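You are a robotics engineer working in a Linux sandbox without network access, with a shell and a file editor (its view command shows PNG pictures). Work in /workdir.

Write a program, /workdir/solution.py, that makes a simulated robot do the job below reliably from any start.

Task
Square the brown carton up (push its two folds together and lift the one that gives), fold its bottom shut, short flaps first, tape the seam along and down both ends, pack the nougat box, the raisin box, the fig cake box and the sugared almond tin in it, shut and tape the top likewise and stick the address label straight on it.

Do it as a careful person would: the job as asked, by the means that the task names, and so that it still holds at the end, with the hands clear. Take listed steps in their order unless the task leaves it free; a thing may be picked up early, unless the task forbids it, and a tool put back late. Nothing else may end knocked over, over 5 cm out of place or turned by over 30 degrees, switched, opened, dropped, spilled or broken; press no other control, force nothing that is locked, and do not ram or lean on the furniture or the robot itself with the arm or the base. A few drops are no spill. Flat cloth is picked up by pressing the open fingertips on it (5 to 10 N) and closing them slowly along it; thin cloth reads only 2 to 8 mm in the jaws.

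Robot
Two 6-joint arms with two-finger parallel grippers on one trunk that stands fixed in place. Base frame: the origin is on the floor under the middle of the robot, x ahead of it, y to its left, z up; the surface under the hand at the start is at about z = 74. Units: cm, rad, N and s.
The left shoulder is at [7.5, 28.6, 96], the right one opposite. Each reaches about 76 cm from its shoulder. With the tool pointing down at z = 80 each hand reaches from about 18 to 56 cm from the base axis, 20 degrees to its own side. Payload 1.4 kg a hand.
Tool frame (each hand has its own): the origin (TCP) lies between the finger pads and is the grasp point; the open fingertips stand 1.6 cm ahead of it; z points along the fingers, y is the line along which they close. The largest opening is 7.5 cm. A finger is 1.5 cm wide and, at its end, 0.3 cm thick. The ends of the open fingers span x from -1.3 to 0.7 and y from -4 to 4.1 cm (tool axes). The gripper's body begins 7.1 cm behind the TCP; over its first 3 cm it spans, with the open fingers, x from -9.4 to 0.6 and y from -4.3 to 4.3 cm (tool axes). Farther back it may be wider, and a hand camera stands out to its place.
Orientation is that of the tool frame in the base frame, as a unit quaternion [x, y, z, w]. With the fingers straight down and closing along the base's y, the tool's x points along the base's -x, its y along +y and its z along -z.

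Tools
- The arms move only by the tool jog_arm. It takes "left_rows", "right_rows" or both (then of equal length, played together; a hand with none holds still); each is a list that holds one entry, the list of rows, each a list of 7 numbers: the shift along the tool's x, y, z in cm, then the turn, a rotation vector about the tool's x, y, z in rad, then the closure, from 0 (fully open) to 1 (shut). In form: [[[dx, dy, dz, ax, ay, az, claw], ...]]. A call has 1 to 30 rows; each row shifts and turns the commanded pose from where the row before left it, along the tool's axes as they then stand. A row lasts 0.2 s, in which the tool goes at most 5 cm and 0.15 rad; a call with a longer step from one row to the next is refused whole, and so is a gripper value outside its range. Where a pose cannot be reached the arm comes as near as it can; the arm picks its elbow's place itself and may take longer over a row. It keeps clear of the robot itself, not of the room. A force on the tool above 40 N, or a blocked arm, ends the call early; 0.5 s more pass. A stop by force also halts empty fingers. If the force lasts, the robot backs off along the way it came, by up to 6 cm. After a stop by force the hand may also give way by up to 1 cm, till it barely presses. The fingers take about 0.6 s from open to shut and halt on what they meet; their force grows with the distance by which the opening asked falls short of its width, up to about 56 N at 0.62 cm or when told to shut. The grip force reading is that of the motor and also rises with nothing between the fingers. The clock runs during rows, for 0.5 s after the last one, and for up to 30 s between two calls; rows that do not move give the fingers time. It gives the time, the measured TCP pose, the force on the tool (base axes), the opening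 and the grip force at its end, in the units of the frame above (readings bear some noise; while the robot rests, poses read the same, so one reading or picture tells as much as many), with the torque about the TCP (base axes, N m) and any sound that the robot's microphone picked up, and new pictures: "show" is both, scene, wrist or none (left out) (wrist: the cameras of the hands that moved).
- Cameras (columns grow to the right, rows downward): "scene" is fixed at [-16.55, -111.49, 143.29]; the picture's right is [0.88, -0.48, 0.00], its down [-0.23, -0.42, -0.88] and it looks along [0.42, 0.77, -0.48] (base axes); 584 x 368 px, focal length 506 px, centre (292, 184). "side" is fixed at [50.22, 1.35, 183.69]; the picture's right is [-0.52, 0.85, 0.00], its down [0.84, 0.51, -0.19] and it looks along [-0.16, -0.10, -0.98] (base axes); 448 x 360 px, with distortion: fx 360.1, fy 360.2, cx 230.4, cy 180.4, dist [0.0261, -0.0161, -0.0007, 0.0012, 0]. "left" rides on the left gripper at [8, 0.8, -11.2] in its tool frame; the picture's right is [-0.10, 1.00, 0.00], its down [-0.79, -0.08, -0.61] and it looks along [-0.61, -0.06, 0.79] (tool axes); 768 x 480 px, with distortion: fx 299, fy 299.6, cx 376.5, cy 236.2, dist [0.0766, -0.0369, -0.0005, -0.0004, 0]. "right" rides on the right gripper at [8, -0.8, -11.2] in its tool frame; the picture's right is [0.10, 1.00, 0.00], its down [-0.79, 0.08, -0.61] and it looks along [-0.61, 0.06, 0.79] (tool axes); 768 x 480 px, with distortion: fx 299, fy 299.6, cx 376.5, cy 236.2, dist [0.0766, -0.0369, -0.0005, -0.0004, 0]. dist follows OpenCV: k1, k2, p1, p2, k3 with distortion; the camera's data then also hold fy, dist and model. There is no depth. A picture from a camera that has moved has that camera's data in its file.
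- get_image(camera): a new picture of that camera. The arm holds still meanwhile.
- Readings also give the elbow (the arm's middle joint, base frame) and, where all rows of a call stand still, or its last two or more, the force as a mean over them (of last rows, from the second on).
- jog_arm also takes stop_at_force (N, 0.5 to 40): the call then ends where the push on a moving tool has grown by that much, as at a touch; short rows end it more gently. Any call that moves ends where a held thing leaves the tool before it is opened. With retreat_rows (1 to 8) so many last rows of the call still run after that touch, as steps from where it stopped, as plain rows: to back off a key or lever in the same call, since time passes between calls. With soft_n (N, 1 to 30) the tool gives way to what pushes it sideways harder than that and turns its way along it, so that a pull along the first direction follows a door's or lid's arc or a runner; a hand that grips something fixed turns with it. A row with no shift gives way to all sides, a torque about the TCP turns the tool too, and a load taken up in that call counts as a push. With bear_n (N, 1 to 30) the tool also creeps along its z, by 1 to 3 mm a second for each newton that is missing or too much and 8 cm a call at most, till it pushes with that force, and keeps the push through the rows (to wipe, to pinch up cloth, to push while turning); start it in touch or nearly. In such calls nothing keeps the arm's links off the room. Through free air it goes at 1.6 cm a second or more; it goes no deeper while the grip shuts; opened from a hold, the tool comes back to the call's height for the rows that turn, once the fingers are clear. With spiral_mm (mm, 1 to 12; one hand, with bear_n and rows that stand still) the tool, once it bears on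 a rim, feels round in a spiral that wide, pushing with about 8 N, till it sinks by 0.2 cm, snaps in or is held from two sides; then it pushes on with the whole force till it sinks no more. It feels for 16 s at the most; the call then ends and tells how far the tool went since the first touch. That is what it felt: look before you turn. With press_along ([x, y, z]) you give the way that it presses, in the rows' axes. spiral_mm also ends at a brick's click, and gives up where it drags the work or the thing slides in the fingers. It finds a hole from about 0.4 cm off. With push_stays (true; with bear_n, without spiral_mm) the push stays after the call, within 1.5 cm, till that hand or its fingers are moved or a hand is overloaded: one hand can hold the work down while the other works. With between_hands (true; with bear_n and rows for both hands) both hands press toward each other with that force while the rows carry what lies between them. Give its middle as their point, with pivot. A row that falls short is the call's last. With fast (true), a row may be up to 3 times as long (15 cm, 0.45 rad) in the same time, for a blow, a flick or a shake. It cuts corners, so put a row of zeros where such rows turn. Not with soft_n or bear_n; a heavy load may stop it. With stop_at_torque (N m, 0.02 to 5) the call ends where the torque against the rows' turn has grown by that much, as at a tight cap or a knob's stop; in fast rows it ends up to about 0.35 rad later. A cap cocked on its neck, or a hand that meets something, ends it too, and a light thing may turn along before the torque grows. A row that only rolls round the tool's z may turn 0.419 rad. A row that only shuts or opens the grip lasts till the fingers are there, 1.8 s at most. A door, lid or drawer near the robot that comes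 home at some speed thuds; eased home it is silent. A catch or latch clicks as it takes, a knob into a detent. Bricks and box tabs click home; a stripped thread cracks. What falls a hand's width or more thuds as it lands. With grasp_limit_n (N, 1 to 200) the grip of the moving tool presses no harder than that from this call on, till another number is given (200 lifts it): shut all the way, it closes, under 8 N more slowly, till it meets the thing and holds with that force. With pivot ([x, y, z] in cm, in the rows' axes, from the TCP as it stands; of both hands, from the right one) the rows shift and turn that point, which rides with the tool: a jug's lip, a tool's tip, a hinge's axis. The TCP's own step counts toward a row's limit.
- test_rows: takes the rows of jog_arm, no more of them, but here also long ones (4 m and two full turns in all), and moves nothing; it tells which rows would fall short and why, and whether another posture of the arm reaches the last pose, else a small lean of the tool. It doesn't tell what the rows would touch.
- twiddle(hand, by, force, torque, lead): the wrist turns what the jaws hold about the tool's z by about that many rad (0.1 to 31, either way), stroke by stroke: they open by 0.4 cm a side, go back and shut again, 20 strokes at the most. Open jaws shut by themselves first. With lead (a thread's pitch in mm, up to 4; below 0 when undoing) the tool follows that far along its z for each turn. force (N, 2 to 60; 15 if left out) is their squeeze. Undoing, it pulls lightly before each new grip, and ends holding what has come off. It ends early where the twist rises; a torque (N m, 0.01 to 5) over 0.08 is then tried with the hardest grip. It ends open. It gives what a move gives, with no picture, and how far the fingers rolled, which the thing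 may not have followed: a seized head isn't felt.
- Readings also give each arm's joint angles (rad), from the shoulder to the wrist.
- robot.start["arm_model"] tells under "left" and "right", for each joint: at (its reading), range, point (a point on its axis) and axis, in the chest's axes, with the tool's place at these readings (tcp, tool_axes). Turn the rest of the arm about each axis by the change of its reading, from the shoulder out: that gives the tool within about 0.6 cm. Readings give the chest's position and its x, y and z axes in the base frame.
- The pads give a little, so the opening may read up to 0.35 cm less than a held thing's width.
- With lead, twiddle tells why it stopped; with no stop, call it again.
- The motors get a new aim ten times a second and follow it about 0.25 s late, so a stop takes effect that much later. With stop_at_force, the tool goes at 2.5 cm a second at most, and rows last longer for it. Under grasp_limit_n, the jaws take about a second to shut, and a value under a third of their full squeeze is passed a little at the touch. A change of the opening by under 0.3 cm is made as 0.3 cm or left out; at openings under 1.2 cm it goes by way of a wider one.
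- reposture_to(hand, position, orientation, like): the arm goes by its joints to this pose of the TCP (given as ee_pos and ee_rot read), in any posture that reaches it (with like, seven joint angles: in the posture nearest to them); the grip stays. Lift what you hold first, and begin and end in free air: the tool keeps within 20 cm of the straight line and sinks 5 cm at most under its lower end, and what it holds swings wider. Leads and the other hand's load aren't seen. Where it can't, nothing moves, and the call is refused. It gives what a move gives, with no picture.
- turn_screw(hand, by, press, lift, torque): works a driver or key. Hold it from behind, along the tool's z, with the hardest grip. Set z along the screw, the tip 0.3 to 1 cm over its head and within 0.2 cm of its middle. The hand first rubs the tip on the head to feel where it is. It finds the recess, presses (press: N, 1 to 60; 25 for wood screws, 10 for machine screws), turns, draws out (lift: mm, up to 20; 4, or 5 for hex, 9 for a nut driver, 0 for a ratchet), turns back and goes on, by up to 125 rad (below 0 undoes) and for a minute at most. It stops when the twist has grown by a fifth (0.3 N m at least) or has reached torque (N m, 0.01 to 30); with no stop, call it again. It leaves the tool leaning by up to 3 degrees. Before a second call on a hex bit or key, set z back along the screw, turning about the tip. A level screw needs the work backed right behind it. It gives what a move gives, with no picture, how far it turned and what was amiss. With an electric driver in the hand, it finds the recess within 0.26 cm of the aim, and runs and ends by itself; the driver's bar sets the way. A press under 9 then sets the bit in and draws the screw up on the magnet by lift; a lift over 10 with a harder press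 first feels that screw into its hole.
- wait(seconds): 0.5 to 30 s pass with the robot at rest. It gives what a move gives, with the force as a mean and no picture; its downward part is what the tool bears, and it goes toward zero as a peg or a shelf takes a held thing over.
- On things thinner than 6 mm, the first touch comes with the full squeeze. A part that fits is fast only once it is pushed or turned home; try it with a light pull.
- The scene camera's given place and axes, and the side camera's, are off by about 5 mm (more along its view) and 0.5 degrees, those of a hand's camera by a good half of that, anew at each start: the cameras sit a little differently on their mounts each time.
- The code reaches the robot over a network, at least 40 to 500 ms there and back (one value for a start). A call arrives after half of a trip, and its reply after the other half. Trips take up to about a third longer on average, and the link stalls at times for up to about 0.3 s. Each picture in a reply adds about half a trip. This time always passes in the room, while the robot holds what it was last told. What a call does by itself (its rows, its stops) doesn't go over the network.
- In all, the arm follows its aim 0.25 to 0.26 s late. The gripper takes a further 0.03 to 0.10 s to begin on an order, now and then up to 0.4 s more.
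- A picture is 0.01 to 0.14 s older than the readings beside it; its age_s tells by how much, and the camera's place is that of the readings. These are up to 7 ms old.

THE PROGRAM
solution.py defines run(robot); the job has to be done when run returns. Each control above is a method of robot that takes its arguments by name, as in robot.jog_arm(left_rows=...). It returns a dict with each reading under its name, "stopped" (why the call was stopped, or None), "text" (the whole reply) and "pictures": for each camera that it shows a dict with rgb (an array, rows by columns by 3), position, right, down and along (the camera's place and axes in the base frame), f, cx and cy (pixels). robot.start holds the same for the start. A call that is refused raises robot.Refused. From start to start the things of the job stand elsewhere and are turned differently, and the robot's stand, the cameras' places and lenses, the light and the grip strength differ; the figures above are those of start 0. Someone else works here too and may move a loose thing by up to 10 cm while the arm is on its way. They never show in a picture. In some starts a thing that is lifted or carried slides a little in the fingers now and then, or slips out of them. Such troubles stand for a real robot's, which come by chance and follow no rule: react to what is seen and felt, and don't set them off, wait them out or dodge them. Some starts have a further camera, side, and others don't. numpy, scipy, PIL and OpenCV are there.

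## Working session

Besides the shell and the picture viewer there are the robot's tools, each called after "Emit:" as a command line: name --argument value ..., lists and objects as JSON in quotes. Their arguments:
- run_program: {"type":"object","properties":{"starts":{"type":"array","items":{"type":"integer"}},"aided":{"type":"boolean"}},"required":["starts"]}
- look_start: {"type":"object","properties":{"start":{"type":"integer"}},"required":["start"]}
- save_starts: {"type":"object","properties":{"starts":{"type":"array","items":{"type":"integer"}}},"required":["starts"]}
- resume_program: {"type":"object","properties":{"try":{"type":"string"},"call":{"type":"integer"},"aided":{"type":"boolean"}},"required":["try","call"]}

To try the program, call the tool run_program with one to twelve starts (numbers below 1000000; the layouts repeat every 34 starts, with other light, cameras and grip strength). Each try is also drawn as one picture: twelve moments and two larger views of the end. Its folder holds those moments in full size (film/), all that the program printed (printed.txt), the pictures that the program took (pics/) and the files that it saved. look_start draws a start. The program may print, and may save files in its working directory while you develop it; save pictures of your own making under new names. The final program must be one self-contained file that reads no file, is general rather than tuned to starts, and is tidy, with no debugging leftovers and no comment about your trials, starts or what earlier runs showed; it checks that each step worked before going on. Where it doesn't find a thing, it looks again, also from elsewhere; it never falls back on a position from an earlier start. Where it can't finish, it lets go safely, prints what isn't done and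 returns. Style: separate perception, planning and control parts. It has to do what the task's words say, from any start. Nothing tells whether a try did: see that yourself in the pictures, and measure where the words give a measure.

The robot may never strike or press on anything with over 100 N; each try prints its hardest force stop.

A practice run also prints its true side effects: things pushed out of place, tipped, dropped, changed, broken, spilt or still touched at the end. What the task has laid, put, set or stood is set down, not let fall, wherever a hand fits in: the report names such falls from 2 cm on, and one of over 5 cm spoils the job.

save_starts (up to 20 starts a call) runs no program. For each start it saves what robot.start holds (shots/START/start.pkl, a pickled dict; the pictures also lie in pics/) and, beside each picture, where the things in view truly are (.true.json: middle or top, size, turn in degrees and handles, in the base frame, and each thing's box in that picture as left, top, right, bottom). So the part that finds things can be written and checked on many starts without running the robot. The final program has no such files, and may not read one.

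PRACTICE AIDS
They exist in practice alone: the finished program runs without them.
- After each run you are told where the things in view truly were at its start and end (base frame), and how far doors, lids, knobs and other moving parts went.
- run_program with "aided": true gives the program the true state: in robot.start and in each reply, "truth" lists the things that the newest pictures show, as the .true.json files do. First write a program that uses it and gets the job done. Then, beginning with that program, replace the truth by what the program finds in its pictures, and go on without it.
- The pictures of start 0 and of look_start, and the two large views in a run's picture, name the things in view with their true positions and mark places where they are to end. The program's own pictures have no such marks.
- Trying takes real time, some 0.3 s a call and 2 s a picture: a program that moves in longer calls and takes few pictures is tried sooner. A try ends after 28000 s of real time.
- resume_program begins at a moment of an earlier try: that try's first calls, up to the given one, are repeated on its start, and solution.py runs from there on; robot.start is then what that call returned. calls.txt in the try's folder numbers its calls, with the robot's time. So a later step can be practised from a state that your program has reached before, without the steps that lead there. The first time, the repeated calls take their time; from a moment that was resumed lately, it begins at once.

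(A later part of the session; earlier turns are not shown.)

```bash
cd /workdir && sed -n 420,749p src/g_plans.py && cat src/k_job.py && cat src/i_eyes.py
```

```text
    held = None

    @property
    def grip(self):
        return self.held or gun_grip(self.grip_tilt, self.grip_along)

    def follow(self, world):
        super().follow(world)
        self.held = (world.place('gun') @ GUN_ROLLER).inv() if 'gun' in world.held else None

    @property
    def pushed(self):
        return self.at(self.place @ Pose(X * self.shift))

    @property
    def leg(self):
        """How far the roller goes down an end wall; the top's tape keeps to the wall's upper half."""
        return 4.3 if self.hinge == TOP_UP else 5.3

    @property
    def drag(self):
        """What it takes to slide the carton, which is packed once its top is up."""
        return 2.8 if self.hinge == TOP_UP else 0.6

    def longs(self, angle, force=0.0, out=0.0, up=0.0):
        orientations = [rot(Y, -self.lean) @ down(-90 * side, 47) for side in (1, -1)]
        return self.pair(self.place, LONG_WALL, self.hinge, -2, orientations, angle, force, out, up)

    def weigh(self, z, force=0.0, back=0.0, aside=0.0):
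        """The left hand's open jaws astride the seam, near its near end."""
        pose = self.place @ tip_at((self.weigh_x - back, aside, self.hinge + z), down(self.weigh_yaw, self.weigh_tilt), EDGE)
        return Push(pose, -Z * force, EDGE)

    def release(self):
        return [self.weigh(1), self.weigh(2.5, 0, 2.5), self.weigh(4, 0, 3, 13)]

    def side_hold(self, z, force=0.0):
        """The left fingertips' outer side, which grips well, on the lid beside the tape; it also pulls against the roller."""
        R, own = rot(Z, -74) @ rot(Y, -self.side_lean) @ down(90), vec(-0.25, 0.3, 1.6)
        return Push(self.place @ tip_at((-4.5, 4.4, self.hinge + z), R, own), self.place.R @ vec(-0.2, 0, -1) * force, own)

    def roller(self, x, z, slope, ahead=0.0, press=0.0):
        """The right hand with the gun's roller over the seam, z above the lid, and the handle so far from upright."""
        c, s = cos_sin(slope)
        frame = Pose((x, 0, self.hinge + 0.2 + z), np.column_stack([(s, 0, -c), (c, 0, s), -Y]))
        return Push(self.place @ frame @ self.grip, self.place.R @ vec(ahead, 0, -press), self.grip.inv().p)

    def gun_fetches(self, place):
        """Plans for taking the gun from the place, and from ever nearer ones at which it points more away from the arm."""
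        outward = unit((place.p - ARM_BASE['right']) * (1, 1, 0))
        turn = wrap(heading(outward) - place.yaw)
        return (Fetching(place.shifted(-outward * by).spun(np.clip(turn, -4 * by, 4 * by)), thing='gun', hand='right',
                         grip=GUN_ROLLER @ self.grip) for by in (0, 2, 3, 4, 5, 6, 8, 10))

    def gun_load(self):
        return np.c_[self.grip.inv() @ self.GUN_BALLS[:, :3], self.GUN_BALLS[:, 3]]

    def stances(self):
        end, pushed, weigh = self.END, self.pushed, self.weigh(0.2, self.WEIGHT)
        hold, slid, halfway = pushed.side_hold(0.2, self.WEIGHT), self.at(self.place @ Pose(X * -0.4)), self.roller(self.HALFWAY, self.ROLLER, 17, 0, 6)
        return [dict(right=self.long_pinch(3, 0)), dict(right=self.long_pinch(3, 70, 2)), dict(right=self.leaving(3)[-1]),
                self.longs(22, 0, 4.5, 1), self.longs(60, 6), self.longs(84, 6), dict(left=self.weigh(7)),
                dict(left=weigh, right=self.roller(end + 1.0, -self.leg, 10)),
                dict(left=weigh, right=self.roller(end, -self.leg, 10, -4.5)), dict(left=weigh, right=self.roller(end - 2.7, self.ROLLER, 33, 0, 4)),
                *(dict(left=pose, right=halfway) for pose in (weigh, *self.release()[:2])),
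                dict(left=self.release()[2], right=slid.roller(2 - end, self.ROLLER, 42, 0, 5)),
                dict(right=slid.roller(-end - 0.5, -1.6, 43)), dict(left=hold, right=pushed.roller(-end - 1, -2, 55)),
                dict(left=hold, right=pushed.roller(-end, -self.leg, 55, 6)), dict(left=hold, right=pushed.roller(-end - 3.8, -self.leg, 35)),
                *self.sequel(pushed.place @ Pose(X * 1.0)).first_stances()]

    def footprints(self):
        return [footprint(self.place), footprint(self.pushed.place @ Pose(X * 1.5))]

    def obstacles(self, world):
        return world.blocks('carton', 'gun', *GOODS)

    def wants(self, world):
        balls = hand_balls(FULL_GAP)
        centres = GUN_ROLLER @ self.grip @ balls[:, :3]
        off_reel = (gun_blocks(Pose())[0].distance(centres) - balls[:, 3]).min() if not self.held else 1
        return np.r_[super().wants(world), shortfall(centres[-1, 2], 3.6, 0.3), shortfall(off_reel, 0.3, 0.15)]


class Toppling(Plan):
    """The open jaws' outer pads squeeze the upturned carton (at start) near its near end and lift it; it swings onto its far wall."""
    FREE = dict(first_tilt=(68, 4), last_tilt=(20, 7))
    OPENING = FULL_GAP
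    INSET, GRIP = 3.0, 12.5

    @classmethod
    def starting(cls, start):
        return cls(start=start)

    def follow(self, world):
        self.start = world.place('carton')

    def hands(self, frame, share, out=0.0, force=0.0, back=0.0):
        R = rot(Y, -self.first_tilt - (self.last_tilt - self.first_tilt) * share)
        stance = {}
        for hand, side in zip(HANDS, (1, -1)):
            own = vec(-0.25, 3.75 * side, 1.5)
            pose = frame @ tip_at(Y * side * (LONG_WALL + BOARD / 2 + out), R @ rot(X, -42 * side) @ down(), own)
            stance[hand] = Push(pose.ahead(-back), -frame.R[:, 1] * side * force, own)
        return stance

    def taking(self, *how):
        return self.hands(self.start @ Pose((self.INSET - SHORT_WALL - BOARD / 2, 0, self.GRIP)), 0, *how)

    def hanging(self, share, ahead, z, *how):
        """On the way to, or at, the place where the carton is to lie."""
        under = (self.start @ Pose(X * (self.INSET - SHORT_WALL - BOARD / 2))).toward(self.place @ Pose(X * (ahead - 1.3)), share)
        return self.hands(under.shifted(Z * z), share, *how)

    def lifting(self, share, force):
        top = math.hypot(2 * SHORT_WALL + BOARD - self.INSET, self.GRIP) + 2.0
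        return self.hanging(share, 5.5, self.GRIP + (top - self.GRIP) * share, 0, force)

    def lowering(self, ahead, z, *how):
        return self.hanging(1, ahead, 2 * SHORT_WALL + BOARD - self.INSET + z, *how)

    def first_stances(self):
        return [self.taking(0.8, 0, 5), self.taking(0, 6)]

    def stances(self):
        sequel = Righting(start=self.place @ Pose(X * -2.8))
        return [*self.first_stances(), self.lifting(0.5, 6), self.lifting(1, 6), self.lowering(0, 0, 0, 6), self.lowering(0, 0, 1, 0, 6),
                *sequel.first_stances()]

    def footprints(self):
        return [footprint(self.place @ Pose(X * -3.6), 17.4), footprint(self.place @ Pose(X * 4), 20)]


def label_pinch(x, z, yaw, roll, tilt=68):
    return tip_at((x, 0, z), down(yaw, tilt) @ rot(Z, roll))


class Peeling(Plan):
    """The left hand pinches the end of the label that sticks out of the feeder, and lifts it off."""
    FREE = dict(tilt=(68, 6), yaw=(0, 8), back=(1.0, 0.25))
    thing = 'feeder'

    def pinch(self, back=0.0, up=0.0):
        return self.place @ label_pinch(1.6 - LABEL[0] / 2 - back, FEEDER_HEIGHT + up, self.yaw, self.roll, self.tilt)

    def way(self):
        return [self.pinch(back * self.back, up) for back, up in ((0.6, 1), (2.1, 3.5), (4.1, 7.5), (7.1, 11.5))]

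    def stances(self):
        return [dict(left=pose) for pose in (self.pinch(5.5, 1), self.pinch(), *self.way())]

    def obstacles(self, world):
        return world.blocks('feeder')

    def footprints(self):
        return []


class Labelling(Plan):
    """The left hand lays the label on the shut carton's left flap; the right fingers pin it and sweep it flat."""
    FREE = dict(sweep_yaw=(55, 10))
    SPOT = Pose((0, 3.0, TOP_UP + 0.25))
    yaw, roll = 0.0, 90

    def lay(self, x, z):
        return self.place @ self.SPOT @ label_pinch(x, z, self.yaw, self.roll)

    def sweep(self, x, z, force=0.0, aside=0.0):
        return Push(self.place @ self.SPOT @ tip_at((x, -aside, z), down(self.sweep_yaw, 42), EDGE), -Z * force, EDGE)

    def stances(self):
        return [dict(left=self.lay(-2.6, 8), right=self.sweep(4, 4, 0, 9)), dict(left=self.lay(-4.3, 0.9), right=self.sweep(3.5, 0, 5)),
                dict(left=self.lay(-9.9, 3.5), right=self.sweep(0, 0, 5)), dict(right=self.sweep(-5, 0, 5))]

    first_stances = stances


def goods_grip(name, along, tilt):
    """The left hand's pose on one of the goods, from its foot."""
    return tip_at((along, 0, max(0.9, GOODS[name][0][2] - (2.4 if name == TIN else 2.1))), down(0, tilt))


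def goods_load(name, grip):
    length, width, height = GOODS[name][0]
    return np.array([(*(grip.inv() @ vec(x, 0, height / 2)), math.hypot(width, height) / 2 + 0.3)
                     for x in vec(-1, 0, 1) * (length - width) / 2])


def claim(world, name):
    """The room that one of the goods needs for the fingers that take it."""
    length, width, _ = GOODS[name][0]
    size = (width + 6, width + 6, 50) if name == TIN else (length + 3, width + 2 * FINGER_ROOM, 50)
    return Block(world.place(name), size)


class Fetching(Plan):
    """A hand takes a thing from the place, or sets it down there; grip is its pose from the thing."""
    OPENING, SPARE = FULL_GAP, 1.0
    hand, twist = 'left', Pose()

    @classmethod
    def options(cls, world, thing, grips):
        """For each grip and each turn that leaves the thing alike; last, a little askew, so that the jaws turn the thing."""
        place = world.place(thing)
        facing = heading(place.p - ARM_BASE['left']) - place.yaw
        spins = sorted(range(0, 360, 15 if thing == TIN else 180), key=lambda spin: abs(wrap(spin - facing)))
        for skew, grip, spin in itertools.product((0,) if thing == TIN else (0, 15, -15), grips, spins):
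            twist = Pose().spun(spin) @ Pose(X * grip.p[0]).spun(skew) @ Pose(X * -grip.p[0])
            yield cls(place @ twist, thing=thing, grip=grip, twist=twist)

    @property
    def pose(self):
        return self.place @ self.grip

    @property
    def hover(self):
        return self.pose.shifted(Z * 3).ahead(-4)

    def follow(self, world):
        self.place = world.place(self.thing) @ self.twist

    def stances(self):
        return [{self.hand: pose} for pose in (self.pose, self.hover, self.pose.shifted(Z * 7))]

    def obstacles(self, world):
        return world.blocks(self.thing)

    def footprints(self):
        return []


class Packing(Plan):
    """The left hand sets the goods side by side on the carton's floor."""
    # For each, in packing order: its x, y and lean as it is let go, and the grip's place along it and tilt.
    SLOTS = {'nougat box': (-3.5, -4.0, -15, 0.8, -13), 'fig cake box': (-4.7, 1.7, -4, 0.6, -18),
             'raisin box': (4.7, 1.7, -5, 0.6, -17), TIN: (6.2, -3.9, -14, 0, -24)}
    OPENING, SWING = 6.0, 14
    held = {}

    def follow(self, world):
        super().follow(world)
        self.held = {name: world.place(name).inv() for name in world.held if world.swing(name) <= self.SWING}

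    def grip(self, name):
        return self.held.get(name) or goods_grip(name, *self.SLOTS[name][3:])

    def way(self, name):
        """The thing's foot, from above the flaps down to its slot."""
        x, y, lean = self.SLOTS[name][:3]
        side = -1.5 + 0.35 * (y + 1.5) + lean * 0.07
        steps = [(-2.5, 22.3, -22), (-2.5, 19.3, -22), (side - 0.5, 12, min(lean, -10)), (side + 0.3, 8.5, min(lean, -5)),
                 (y, 4.2 if name == TIN else 3.6, lean), (y, 0.5, lean)]
        return [self.place @ Pose((x, y, z + abs(cos_sin(lean)[1]) * 2.6), rot(X, lean) @ rot(Z, 180 * (x > 0))) for y, z, lean in steps]

    def stances(self):
        return [dict(left=foot @ self.grip(name)) for name in self.SLOTS for foot in self.way(name)[1:]]


class Schedule:
    """The plans of all the steps, each at the place where it has most room, and the part of the table that they need."""

    def __init__(self, world):
        def placed(leeway, *plans):
            tune(world, plans, vec(*leeway))
            return plans[0]

        self.square = placed((8, 10, 12), Squaring(on_table(49.5, -9, 0)))
        self.upend = Upending(start=self.square.fold @ Pose((HEIGHT / 2 + 0.8, LENGTH / 2, 0)))
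        self.tuck = {BOTTOM_UP: placed((5, 5, 8), Tucking(on_table(41.5, -3.5, 64), hinge=BOTTOM_UP), self.upend),
                     TOP_UP: placed((5, 5, 8), Tucking(on_table(41.5, -3.5, 64), hinge=TOP_UP))}
        self.seal = {BOTTOM_UP: placed((5, 6, 10), Sealing(on_table(46, -11, 0), hinge=BOTTOM_UP, sequel=Toppling.starting)),
                     TOP_UP: placed((5, 6, 10), Sealing(on_table(47, -12, 0), hinge=TOP_UP, sequel=Labelling))}
        self.topple = placed((5, 6, 10), Toppling(on_table(51, -4, 0), start=self.seal[BOTTOM_UP].pushed.place @ Pose(X)))
        self.right = placed((5, 6, 10), Righting(on_table(44, -4, 10), start=self.topple.place))
        self.pack = placed((6, 8, 12), Packing(on_table(40, -2.5, 55)))
        self.slide = placed((), Sliding(self.square.place, start=world.place('carton')))
        plans = [self.square, self.upend, *self.tuck.values(), *self.seal.values(), self.topple, self.right, self.pack]
        moves = [(self.right, self.pack), (self.pack, self.tuck[TOP_UP])] + [(self.tuck[hinge], self.seal[hinge]) for hinge in self.tuck]
        moves = [placed((), Moving(b.place, start=a.place, shares=(0.25, 0.5, 0.75))) for a, b in moves]
        self.footprints = [block for plan in plans + moves + [self.slide] for block in plan.footprints()]
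        balls = np.vstack([plan.taken(world) for plan in plans])
        self.balls = balls[balls[:, 2] - balls[:, 3] < TABLE + 9]

    def room(self, points):
        """From the points to what the carton and the arms will take up."""
        arms = spatial.distance.cdist(points.reshape(-1, 3), self.balls[:, :3]) - self.balls[:, 3]
        return np.minimum(distances(self.footprints, points).min(-1), arms.min(1).reshape(points.shape[:-1]))

    def packing_grip(self, world, name):
        return best_of(world, Fetching.options(world, name, [self.pack.grip(name)]))

    def in_the_way(self, world, name):
        return self.room(rim(world.blocks_of(name))).min() < 2.0

    def parking(self, world, name, for_long):
        """The plan for setting the thing in the hand down at a free place, if possible one from which it can be packed."""
        grip, later = world.place(name).inv(), copy.deepcopy(world)
        if for_long:
            later.expect('carton', self.pack.place, shape=partial(standing_carton, TOP_UP), rest=np.zeros(5))
        best = None
        for lack, spot in self.spots(world, name, math.degrees(math.acos(-grip.R[2, 2])), for_long):
            if best and best.lack < lack + 0.3:
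                break
            put = Fetching(spot, thing=name, grip=grip)
            later.expect(name, spot, rest=())
            again = min(self.packing_grip(later, name).lack, 4 if for_long else 99)
            put.lack = max(lack, put.wants(world).max(), again * (0.35 if for_long else 1))
            best = put if not best or put.lack < best.lack else best
        return best

    def spots(self, world, name, tilt, for_long):
        """Places for a thing that is held with that tilt, with what they lack: the best, and those toward the corner, first."""
        length, width, height = GOODS[name][0]
        grid = np.stack(np.meshgrid(np.arange(20, 66.0), np.arange(2, 62.0), np.arange(-90, 91, 30)), -1).reshape(-1, 3)
        out = grid[:, :2] - ARM_BASE['left'][:2]
        reach, askew = norm(out), abs(np.degrees(np.arctan2(out[:, 1], out[:, 0])) - grid[:, 2])
        fits = (reach > 24 + 0.2 * tilt) & (reach < 45 + 0.4 * tilt) & (askew < 95 - 1.2 * tilt)
        places = [on_table(*spot) for spot in grid[fits]]
        outline = np.array([(u * length / 2, v * width / 2, 1) for u in np.linspace(-1, 1, 5) for v in (-1, 0, 1)])
        fingers = np.array([(x, v * (width / 2 + FINGER_ROOM), 1) for x in (-2.5, 0, 2.5) for v in (-1, 1)])
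        outline, fingers = (np.array([place @ points for place in places]) for points in (outline, fingers))
        others = world.blocks(name, 'carton') if for_long else world.blocks(name)
        claims = [claim(world, thing) for thing in GOODS if thing in world.shapes and thing != name]
        lacks = [(1.5 - world.spare(outline).min(1)) / 0.5, (2 - distances(others, outline).min((1, 2))) / 0.5,
                 -distances(others, fingers).min((1, 2)) / 0.4, np.clip(reach[fits] - 44, 0, 1.2)]
        lacks += [-block.distance(outline).min(1) / 0.4 for block in claims]
        if for_long:
            lacks.append((3 - self.room(outline + Z * (height - 1)).min(1)) / 0.7)
        lacks = np.max(lacks, 0)
        order = np.argsort(lacks + (grid[fits] @ vec(1, -1, 0) * for_long + askew[fits] / 10) / 200)
        return [(lacks[i], places[i]) for i in order[:200]]


# ======================================================================================================================
# The job
# ======================================================================================================================
class Job:
    def __init__(self, robot):
        self.world = World()
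        self.rig = Rig(robot, self.world)
        self.eyes = Eyes(self.rig, self.world)
        self.erecting, self.closing, self.filling, self.taping, self.sticking = self.skills = [
            skill(self.rig, self.eyes) for skill in (Erecting, Closing, Filling, Taping, Sticking)]

    def prepare(self):
        self.eyes.survey()
        schedule = Schedule(self.world)
        for skill in self.skills:
            skill.schedule = schedule

    def steps(self):
        """What is to be done, in words and as calls."""
        erecting, closing, filling, taping, sticking = self.skills
        step = lambda words, action, *arguments: (words, partial(action.__self__.insist, action, *arguments))
        shutting = lambda end, hinge: [
            step(f'crease one short {end} flap', closing.crease, hinge, 2),
            step(f'crease the other short {end} flap', closing.crease, hinge, 0),
            step(f'fold the short {end} flaps', closing.fold_shorts, hinge),
            step(f'bend one long {end} flap in', closing.tuck, hinge),
            step(f'bend the other long {end} flap in', closing.turn_and_bend, hinge),
            step(f'fold the long {end} flaps', closing.fold_longs, hinge),
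            step(f'tape the {end}', taping.tape, hinge),
            step('put the tape gun back', taping.put_back, hinge)]
        return [('find the things', self.prepare), ('clear the work area', filling.clear),
                step('square the carton up', erecting.square), step('stand it bottom up', erecting.upend),
                *shutting('bottom', BOTTOM_UP),
                step('lay it on its end', erecting.topple), step('stand it top up', erecting.right),
                *(step(f'pack the {name}', filling.pack, name) for name in Packing.SLOTS),
                *shutting('top', TOP_UP),
                step('take the label', sticking.peel), ('stick the label on', sticking.stick),
                ('clear the hands', partial(self.eyes.rest, *HANDS))]

    def let_go(self):
        """Sets down what the hands carry, and takes them out of the way."""
        self.taping.back_off()
        actions = [self.taping.put_back] + [partial(self.filling.park, name) for name in GOODS if name in self.world.held]
        for action in actions + [partial(self.eyes.rest, hand) for hand in HANDS]:
            with contextlib.suppress(Trouble):
                action()


def run(robot):
    job = Job(robot)
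    steps = job.steps()
    for done, (_, action) in enumerate(steps):
        try:
            action()
        except Trouble as trouble:
            job.let_go()
            print(f'Stopped: {trouble}. Not done: ' + '; '.join(words for words, _ in steps[done:-1]) + '.')
            return
    print('Done.')


def look_pose(hand, x, y, z, yaw, tilt, roll):
    """A pose of the left hand from which it looks over the table, or the like one of the right hand."""
    side = 1 if hand == 'left' else -1
    return tip_at((x, side * (y + 4) - 4, z), down(side * yaw, tilt) @ rot(Z, side * roll))


class Eyes:
    """Takes pictures, from the places that it takes, and brings the world up to date with them."""
    REST = (28, 30, 101, -15, 18, 0)
    ROUNDS = ([(36, 28, 97, 0, 8, 0), (38, 24, 95, -20, 20, 70), (47, 14, 95, -22, 42, 0), (40, 18, 96, -10, 15, -70), REST],
              [(46, 36, 99, 5, 30, 0), (44, 8, 99, -25, 25, -40), (32, 14, 97, -20, 2, 30), REST])

    def __init__(self, rig, world):
        self.rig, self.world = rig, world

    def rest(self, *hands):
        for hand in hands:
            if not self.resting(hand):
                self.rig.travel(hand, look_pose(hand, *self.REST))

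    def resting(self, hand):
        return norm(self.rig.goal(hand).p - look_pose(hand, *self.REST).p) < 2

    def views(self, *hands):
        return [self.rig.view(name) for name in (*hands, *self.rig.fixed_cameras)]

    def see(self, name, *hands, guesses=()):
        """Looks at a thing with these hands' cameras and the fixed ones; gives the views, or None if it does not show."""
        views = self.views(*hands)
        return views if self.world.update(views, name, guesses) else None

    def seek(self, name, guesses=()):
        """Looks for a thing from one place after another, with the hands that are empty."""
        hands = [hand for hand in HANDS if not self.rig.arms[hand].weight]
        for look in (self.REST, *self.ROUNDS[0][:-1], *self.ROUNDS[1][:-1]):
            for hand in hands:
                with contextlib.suppress(Trouble):
                    self.rig.travel(hand, look_pose(hand, *look[:2], max(look[2], 101), *look[3:]), 0)
            if self.see(name, *hands, guesses=guesses):
                return
        raise Trouble(f'the {name} is not to be seen')

    def survey(self):
        """Finds all the things, and on the way learns how far the hands are from their readings."""
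        rig, world = self.rig, self.world
        first = [rig.view(name, picture) for name, picture in rig.robot.start['pictures'].items()]
        for name in ('carton', 'table', 'poster'):
            world.find(first, name)
        for looks in self.ROUNDS:
            views = {hand: [] for hand in HANDS}
            for look in looks:
                for hand in HANDS[::-1]:
                    rig.travel(hand, look_pose(hand, *look), 0)
                    views[hand].append(rig.view(hand))
                if world.shapes:
                    world.learn(world.fit([views[hand][-1] for hand in HANDS], list(world.shapes)))
            fixed = self.views()
            for name in (name for name in LOOKS if name not in world.shapes):
                world.find(views['left' if name in ('table', 'feeder', *GOODS) else 'right'] + fixed, name)
            if len(world.shapes) == len(LOOKS):
                world.floor = TABLE
                return
        raise Trouble('not found: ' + ', '.join(name for name in LOOKS if name not in world.shapes))
```

```bash
cd /workdir && cat tools/calls.py | head -40; cat tools/vis.py; cat dev/x_job.py; ls runs/115_start57 | head -80; tail -60 runs/115_start57/trace.txt
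```

```text
# calls.py run a b [hand]: the log between two calls
exec(open('/workdir/tools/vis.py').read())
d=rundir(*sys.argv[1].split('_')); L=log_of(d); hs=[h for h in HANDS if len(sys.argv)<5 or h[0] in sys.argv[4]]
np.set_printoptions(precision=1)
for r in L:
    if int(sys.argv[2])<=r['call']<=int(sys.argv[3]) and r['name']!='get_image':
        o=[]
        for h in hs:
            if h+'_rows' in r['args'] or len(hs)==1:
                t=tool_of(r,h); t=t.nudged(hand_slope(h,t)@r['flaws'][h])
                o.append('%s tip%s e%s F%s g%.1f'%(h[0],t@TIP-Z*74,r['err'][h],np.round(r[h+'_contact_force']).astype(int),r[h+'_finger_gap']))
        print(r['call'],' '.join(w for w in r['where'].split()[:2]),' '.join(o).replace('[ ','[').replace('  ',' ').replace('. ',' '),r.get('heard') or '')
import sys,json,glob,pickle,time,os
os.environ.setdefault('OPENBLAS_NUM_THREADS','1')
for _f in sorted(glob.glob('/workdir/src/[a-z]_*.py')): exec(compile(open(_f).read(),_f,'exec'))
np.set_printoptions(precision=2,suppress=True,linewidth=200)
def rundir(n,s='*'): return glob.glob('/workdir/runs/%03d_start%s'%(int(n),s))[0]
def tool_of(r,h): return Pose(r[h+'_ee_pos'],Rotation.from_quat(r[h+'_ee_rot']).as_matrix())
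def load(path,reply):
    p=json.load(open(path+'.json')); p['rgb']=cv2.imread(path+'.png')[:,:,::-1].copy()
    v=View(path.split('_')[-1],p); v.rgb=p['rgb']; v.tool=tool_of(reply,v.name) if v.name in HANDS else None
    v.arms=[b for h in HANDS for b in arm_blocks(h,tool_of(reply,h),reply[h+'_finger_gap'])]
    return v
def things(s):
    T={}
    for f in [f for k in range(s%34,1000,34) for f in glob.glob('/workdir/shots/%d/pics/*.true.json'%k)]:
        j=json.load(open(f))
        for t in (j if isinstance(j,list) else j['things']): T[t['name']]=t
    return T
def draw(view,e,found=None,scale=1,hid=True):
    im=cv2.resize(view.rgb[:,:,::-1],None,fx=scale,fy=scale,interpolation=cv2.INTER_CUBIC)
    if hid:
        g=np.stack(np.meshgrid(np.arange(im.shape[1]),np.arange(im.shape[0])),-1)/scale
        m=view.hidden(g,np.median(e.distance) if len(e.distance) else 200); im[m,0]=np.minimum(im[m,0].astype(int)+70,255)
    for i,(u,a,o) in enumerate(zip(e.uv,e.along,e.outer)):
        f=1 if found is None else found[i]
        col=((0,255,0) if o else (255,255,0)) if f>0.35 else ((0,0,255) if o else (255,0,255))
        cv2.line(im,*[tuple((((u+k*a+0.5)*scale-0.5)*16).round().astype(int).tolist()) for k in (-.3,.3)],col,1,cv2.LINE_AA,4)
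    return im
def sheet(ims,cols,s=1,path='/workdir/view/a.png'):
    w,h=int(ims[0].shape[1]*s),int(ims[0].shape[0]*s)
    ims=[cv2.resize(i,(w,h),interpolation=cv2.INTER_AREA) for i in ims]
    while len(ims)%cols: ims.append(ims[0]*0)
    cv2.imwrite(path,np.vstack([np.hstack(ims[i:i+cols]) for i in range(0,len(ims),cols)]))
def text(im,s): cv2.putText(im,s,(4,20),0,.7,(0,255,255),2); return im
def log_of(d):
    L=pickle.load(open(d+'/log.pkl','rb')); last={}
    for r in L:
        for k,v in last.items(): r.setdefault(k,v)
        last={k:v for k,v in r.items() if k.startswith(HANDS)}
    return L
def start_views(s):
    r=pickle.load(open('/workdir/shots/%d/start.pkl'%s,'rb')); V={}
    for n,p in r['pictures'].items():
        v=V[n]=View(n,p); v.tool=tool_of(r,n) if n in HANDS else None; v.rgb=p['rgb']; v.arms=[b for h in HANDS for b in arm_blocks(h,tool_of(r,h),r[h+'_finger_gap'])]
    return r,V
def true_flat(T):
    t=T['brown carton back wall']; return on_table(*t['centre'][:2],heading(-np.array(t['axis'])))@Pose((0,4,0))
def true_blocks(T):
    b=lying_carton(true_flat(T)@Pose(Y*3.5))
    if 'address label' in T: t=T['address label']; b+=feeder_blocks(on_table(*t['centre'][:2],t['yaw']+90))
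    for n in GOODS:
        if n in T: b+=goods_blocks(n,on_table(*T[n]['centre'][:2],T[n]['yaw']))
    return b
def truth_of(r):
    return {t['name'].replace('brown carton ', '').replace('brown carton', 'front wall'):t for t in r.get('truth') or []}
def true_state(T):
    """middle pose (z toward top), shear, top flaps, bottom flaps; None if too few parts"""
    th=next((T[k]['now'] for k in ('left wall','right wall') if k in T),None)
    if th is None: return None
    cs=cos_sin; d=vec(-cs(th)[0],cs(th)[1],0); n=vec(cs(th)[1],cs(th)[0],0)
    mid={'front':(vec(0,-7.5,0),-Y),'back':(vec(0,-7.5,0)+15*d,Y),'left':(vec(11,-7.5,0)+7.5*d,n),'right':(vec(-11,-7.5,0)+7.5*d,-n)}
    a,b=[],[]
    for w,(c,out) in mid.items():
        if w+' wall' in T: a.append(c); b.append(T[w+' wall']['centre'])
        for end,sg in (('bottom',-1),('top',1)):
            t=T.get('%s %s flap'%(w,end))
            if t:
                co,si=cs(t['now']); a.append(c+Z*sg*((4.8 if w in('front','back') else 4.4)+3.75*co)-out*3.75*si); b.append(t['centre'])
    if len(a)<4: return None
    a,b=np.array(a),np.array(b,float); R=Rotation.align_vectors(b-b.mean(0),a-a.mean(0))[0].as_matrix(); K=Pose(b.mean(0)-R@a.mean(0),R)
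    fl=lambda end:np.array([T.get('%s %s flap'%(w,end),{}).get('now',np.nan) for w in ('left','back','right','front')])
    return K@Pose((-7.5*cs(th)[0],-7.5+7.5*cs(th)[1],0)),90-th,fl('top'),fl('bottom')
def upright(st):
    """x,y,yaw,shear,upper flaps; height; lower flaps"""
    M,sh,top,bot=st
    if M.R[2,2]>0.97: return np.r_[M.p[:2],M.yaw,sh,top],M.p[2]-74,bot
    if M.R[2,2]<-0.97: return np.r_[M.p[:2],M.yaw,-sh,bot[[0,3,2,1]]],M.p[2]-74,top[[0,3,2,1]]

def oracle(s,goods=True):
    """a world with the true layout"""
    S=pickle.load(open('/workdir/tools/surv_s.pkl','rb'))[s%34]; T=things(s); W=World()
    if s%34==8: S['table'][1]=55
    S['gun']=np.array(S['gun'])-(0,0,3.5)
    for n in ('table','gun','poster'): W.put(n,LOOKS[n][0],S[n],[.3]*3)
    F=true_flat(T)@Pose(Y*3.5); W.put('carton',lying_carton,(*F.p[:2],F.yaw),[.3]*3)
    t=T['address label']; W.put('feeder',feeder_blocks,(*t['centre'][:2],wrap(t['yaw']+90)),[.3]*3)
    for n in GOODS if goods else ():
        if n in T: W.put(n,LOOKS[n][0],(*T[n]['centre'][:2],T[n]['yaw']),[.3]*3)
    return W

exec(open('/workdir/dev/dbg.py').read().split('#FLAT')[1])
def world_of(d,name):
    s=pickle.load(open(d+'/states.pkl','rb'))[name]; W=World(); vars(W).update(_unflat(s['parts'][0])); return W
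def view_of(d,call,W):
    L=log_of(d); f=glob.glob(d+'/c%03d_*.png'%call)[0][:-4]; r=L[[x['call'] for x in L].index(call)]
    v=load(f,r); v.arms=[b for h in HANDS for b in arm_blocks(h,W.tool(h,tool_of(r,h)),r[h+'_finger_gap'])]
    if v.name in HANDS:
        k=v.tool@W.tool(v.name,v.tool).inv(); v.arms=[Block(k@b.pose,2*b.half,None,b.form) for b in v.arms]
    W.balance(v); return v
def schedule_of(d,name):
    S=_unflat(pickle.load(open(d+'/states.pkl','rb'))[name]['parts'][2])['schedule']
    for p in [*vars(S).values(), *S.seal.values(), *S.tuck.values()]:
        if isinstance(p, Plan):
            for k, (usual, _) in p.FREE.items(): vars(p).setdefault(k, usual)
    return S
STOP = None
REPLAN = 0
PATIENCE = 1
TROUBLES = [0]
_back_off = Skill.back_off
def _dback(self):
    TROUBLES[0] += 1
    say('RETRY after', str(sys.exc_info()[1]))
    if TROUBLES[0] > PATIENCE: raise SystemError('out of patience')
    return _back_off(self)
Skill.back_off = _dback
def run(robot):
    job = Job(robot); _truths(robot.start)
    since = restore(job)
    if since and int(since) > 0:
        S = job.taping.schedule
        for p in [*vars(S).values(), *S.seal.values(), *S.tuck.values()]:
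            if isinstance(p, Plan):
                for k, (usual, _) in p.FREE.items(): vars(p).setdefault(k, usual)
    if since and REPLAN:
        S = job.taping.schedule
        for hinge, x, sequel in ((BOTTOM_UP, 45, Toppling.starting), (TOP_UP, 47, Labelling))[(int(since) > 8) + (int(since) > 22):]:
            S.seal[hinge] = Sealing(on_table(x, -12, 0), hinge=hinge, sequel=sequel); tune(job.world, [S.seal[hinge]], vec(5, 6, 10))
        if int(since) <= 12:
            S.topple = Toppling(on_table(51, -4, 0), start=S.seal[BOTTOM_UP].pushed.place @ Pose(X)); tune(job.world, [S.topple], vec(5, 6, 10))
            S.right = Righting(on_table(44, -4, 10), start=S.topple.place); tune(job.world, [S.right], vec(5, 6, 10))
    try:
        for i, (words, action) in enumerate(job.steps()):
            if since and i < int(since): continue
            if i == STOP: break
            mark(job, str(i)); say('>>', words)
            action()
        else:
            print('Done.')
    except Exception as e:
        say('END', i, words, repr(e)[:200], ' '.join('%s:%d' % (f.name, f.lineno) for f in traceback.extract_tb(e.__traceback__)[-5:]), loud=True)
    mark(job, 'end' if i != STOP else str(i))
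c296_left.json
c296_left.png
c297_right.json
c297_right.png
c298_scene.json
c298_scene.png
c299_side.json
c299_side.png
c314_left.json
c314_left.png
c315_right.json
c315_right.png
c316_scene.json
c316_scene.png
c317_side.json
c317_side.png
c320_left.json
c320_left.png
c321_scene.json
c321_scene.png
c322_side.json
c322_side.png
c335_left.json
c335_left.png
c336_scene.json
c336_scene.png
c337_side.json
c337_side.png
c349_left.json
c349_left.png
c350_right.json
c350_right.png
c351_scene.json
c351_scene.png
c352_side.json
c352_side.png
c369_left.json
c369_left.png
c370_right.json
c370_right.png
c371_scene.json
c371_scene.png
c372_side.json
c372_side.png
c375_right.json
c375_right.png
c376_scene.json
c376_scene.png
c377_side.json
c377_side.png
c399_right.json
c399_right.png
c400_scene.json
c400_scene.png
c401_side.json
c401_side.png
c404_right.json
c404_right.png
c405_scene.json
c405_scene.png
c406_side.json
c406_side.png
c420_right.json
c420_right.png
c421_scene.json
c421_scene.png
c422_side.json
c422_side.png
c425_left.json
c425_left.png
c426_right.json
c426_right.png
c427_scene.json
c427_scene.png
c428_side.json
c428_side.png
c455_left.json
c455_left.png
c456_right.json
c456_right.png
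#292 == mark 3 sim 0 real 556
#292 >> stand it bottom up
#299 see carton lrss [49.5 -36.5 -40 2.1] -> [49.4 -36.5 -39.9 1.5] 244 0.79 TRUE [54.5 -30.5 81.9] z-axis -39/0 sh 1 T[0 nan nan nan] B[1 -1 1 -0] 0s
#317 see carton lrss [36.9 -0.1 68.3 0 0 0 0 0 ] -> [36.2 -0.1 66.4 0.8 -0.7 -0.6 -0.6 0.2] 126 0.79 TRUE [36.4 0.1 86.4] yaw 67 sh 0 up[0 -0 0 -0] low[0 nan -0 nan] 0s
#317 == mark 4 sim 509 real 653
#317 >> crease one short bottom flap
#322 see carton lss [36.2 -0.1 66.4 0.8 -0.7 -0.6 -0.6 0.2] -> [36.1 -0.3 66.5 0.8 -0.4 -0.7 0.7 0.2] 81 0.79 TRUE [36.4 0 86.4] yaw 67 sh 0 up[0 -0 0 -0] low[nan 1 -0 nan] 0s
#333 == mark 5 sim 538 real 692
#333 >> crease the other short bottom flap
#337 see carton lss [36.1 -0.3 66.5 0.8 -0.4 -0.7 28 0.2] -> [36.1 0.2 66.5 -0.7 0.5 -1.2 25.2 0.2] 89 0.83 TRUE [36.4 0.3 86.4] yaw 67 sh 0 up[0 -0 26 -0] low[0 1 nan nan] 0s
#346 == mark 6 sim 560 real 724
#346 >> fold the short bottom flaps
#352 see carton lrss [36.1 0.2 66.5 -0.7 28 -1.2 25.2 0.2] -> [36 -0.2 67 -1.3 23.5 -1.2 24.8 0.1] 129 0.81 TRUE [36.3 0 86.4] yaw 67 sh -1 up[25 -0 26 -0] low[0 1 -0 nan] 0s
#372 see carton lrss [36.1 0.2 66.5 -1.3 70 -1.2 70 0.1] -> [35 1.1 70.4 -1.5 76.2 -0.1 67.3 0.1] 112 0.78 TRUE [35.2 1.3 86.4] yaw 71 sh -0 up[78 -1 69 -1] low[0 nan -0 1] 0s
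#372 == mark 7 sim 591 real 774
#372 >> bend one long bottom flap in
#377 see carton rss [35 1.1 70.4 -1.5 76.2 -0.1 67.3 0.1] -> [35 1.1 70.6 -0.5 76.5 -1.4 68.5 -0.2] 88 0.77 TRUE [35.2 1.3 86.4] yaw 71 sh -0 up[78 -1 69 -1] low[nan 2 -0 1] 0s
#401 see carton rss [36.9 -0.1 68.3 -0.5 86 37 86 -0.2] -> [36.2 0.3 68.7 -2.4 85.7 36.2 81 -0.2] 82 0.76 TRUE [36.3 0.6 86.4] yaw 70 sh -2 up[88 36 82 -1] low[0 nan -0 nan] 0s
#401 == mark 8 sim 640 real 861
#401 >> bend the other long bottom flap in
#406 see carton rss [36.2 0.3 68.7 -2.4 85.7 36.2 81 -0.2] -> [36.2 0.3 69.4 -2.5 86.3 36.7 82.2 -1 ] 95 0.81 TRUE [36.3 0.6 86.4] yaw 70 sh -2 up[88 36 82 -1] low[nan nan -0 -0] 0s
#422 see carton rss [43.8 -18.4 -7 -2.5 86 36.7 86 37 ] -> [43.4 -18.9 -6.8 -2.3 88.4 30.9 86.1 35.4] 119 0.86 TRUE [43.6 -18.6 86.4] yaw -6 sh -1 up[86 28 87 36] low[nan 0 -0 1] 0s
#422 == mark 9 sim 675 real 922
#422 >> fold the long bottom flaps
#428 see carton lrss [43.4 -18.9 -6.8 -2.3 88.4 30.9 86.1 35.4] -> [43.4 -18.9 -6.9 -2.2 88.4 29.9 86 35.8] 122 0.84 TRUE [43.6 -18.6 86.4] yaw -7 sh -1 up[86 28 87 36] low[nan 0 nan 1] 0s
#444 !! stopped in row 2 (right hand): the force on the tool passed its limit at 42 N (the readings are from after the fold:2388 fold_longs:2455 insist:2159
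#444 TROUBLE stopped in row 2 (right hand): the force on the tool passed its limit at 42 N (the readings are from after the stop); the commanded pose is now the measured one fold:2388 fold_longs:2455 insist:2159 TRUE [44 -21 86.4] yaw -9 sh -1 up[87 48 88 56] low[nan 2 -0 nan]
#444 RETRY after None
#458 see carton lrss [43.8 -18.4 -7 -2.2 88.4 51 86 51 ] -> [43.4 -22 -6.5 -1 88.8 36.7 83.2 37.6] 165 0.90 TRUE [43.6 -21.7 86.4] yaw -7 sh -1 up[86 36 86 38] low[nan 1 -0 1] 0s
#464 see carton lrss [43.4 -22 -6.5 -1 88.8 36.7 83.2 37.6] -> [43.3 -22 -6.7 -1.1 89 37.3 82.7 37.2] 122 0.86 TRUE [43.6 -21.7 86.4] yaw -7 sh -1 up[86 36 86 38] low[nan 1 nan 1] 0s
#489 see carton lrss [43.8 -18.4 -7 -1.1 89 51 82.7 51 ] -> [42.6 -25.5 4.6 -1 87.9 37.4 83.7 38 ] 121 0.79 TRUE [42.9 -25.1 86.4] yaw 4 sh -0 up[86 36 86 37] low[nan nan -0 -0] 1s
#489 TROUBLE the carton has left its place fold_longs:2457 insist:2159 run:2932 TRUE [42.9 -25.1 86.4] yaw 4 sh -0 up[86 36 86 37] low[nan nan -0 -0]
#489 RETRY after None
#501 see carton lrss [42.6 -25.5 4.6 -1 87.9 37.4 83.7 38 ] -> [42.6 -25.5 4.4 -1.1 88.7 36.1 82.9 39.2] 182 0.81 TRUE [42.9 -25.1 86.4] yaw 4 sh -0 up[86 36 86 37] low[nan 7 -0 -0] 0s
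#501 TROUBLE the right hand cannot reach its place approach:2212 fold:2383 fold_longs:2455 TRUE [42.9 -25.1 86.4] yaw 4 sh -0 up[86 36 86 37] low[nan 7 -0 -0]
#501 RETRY after None
#507 see carton lrss [42.6 -25.5 4.4 -1.1 88.7 36.1 82.9 39.2] -> [42.6 -25.5 4.5 -1 89.7 36.1 83.2 39.3] 179 0.81 TRUE [42.9 -25.1 86.4] yaw 4 sh -0 up[86 36 86 37] low[nan nan -0 -0] 0s
#507 TROUBLE the right hand cannot reach its place approach:2212 fold:2383 fold_longs:2455 TRUE [42.9 -25.1 86.4] yaw 4 sh -0 up[86 36 86 37] low[nan nan -0 -0]
#507 RETRY after None
#513 see carton lrss [42.6 -25.5 4.5 -1 89.7 36.1 83.2 39.3] -> [42.6 -25.5 4.5 -1 89.6 36.1 83.1 39.5] 180 0.81 TRUE [42.9 -25.1 86.4] yaw 4 sh -0 up[86 36 86 37] low[nan nan -0 -0] 0s
#513 TROUBLE the right hand cannot reach its place approach:2212 fold:2383 fold_longs:2455 TRUE [42.9 -25.1 86.4] yaw 4 sh -0 up[86 36 86 37] low[nan nan -0 -0]
#513 END 9 fold the long bottom flaps Trouble('the right hand cannot reach its place') fold:2383 approach:2212 travel:2032 check:2898 check:1809
#513 == mark end sim 794 real 1100
```

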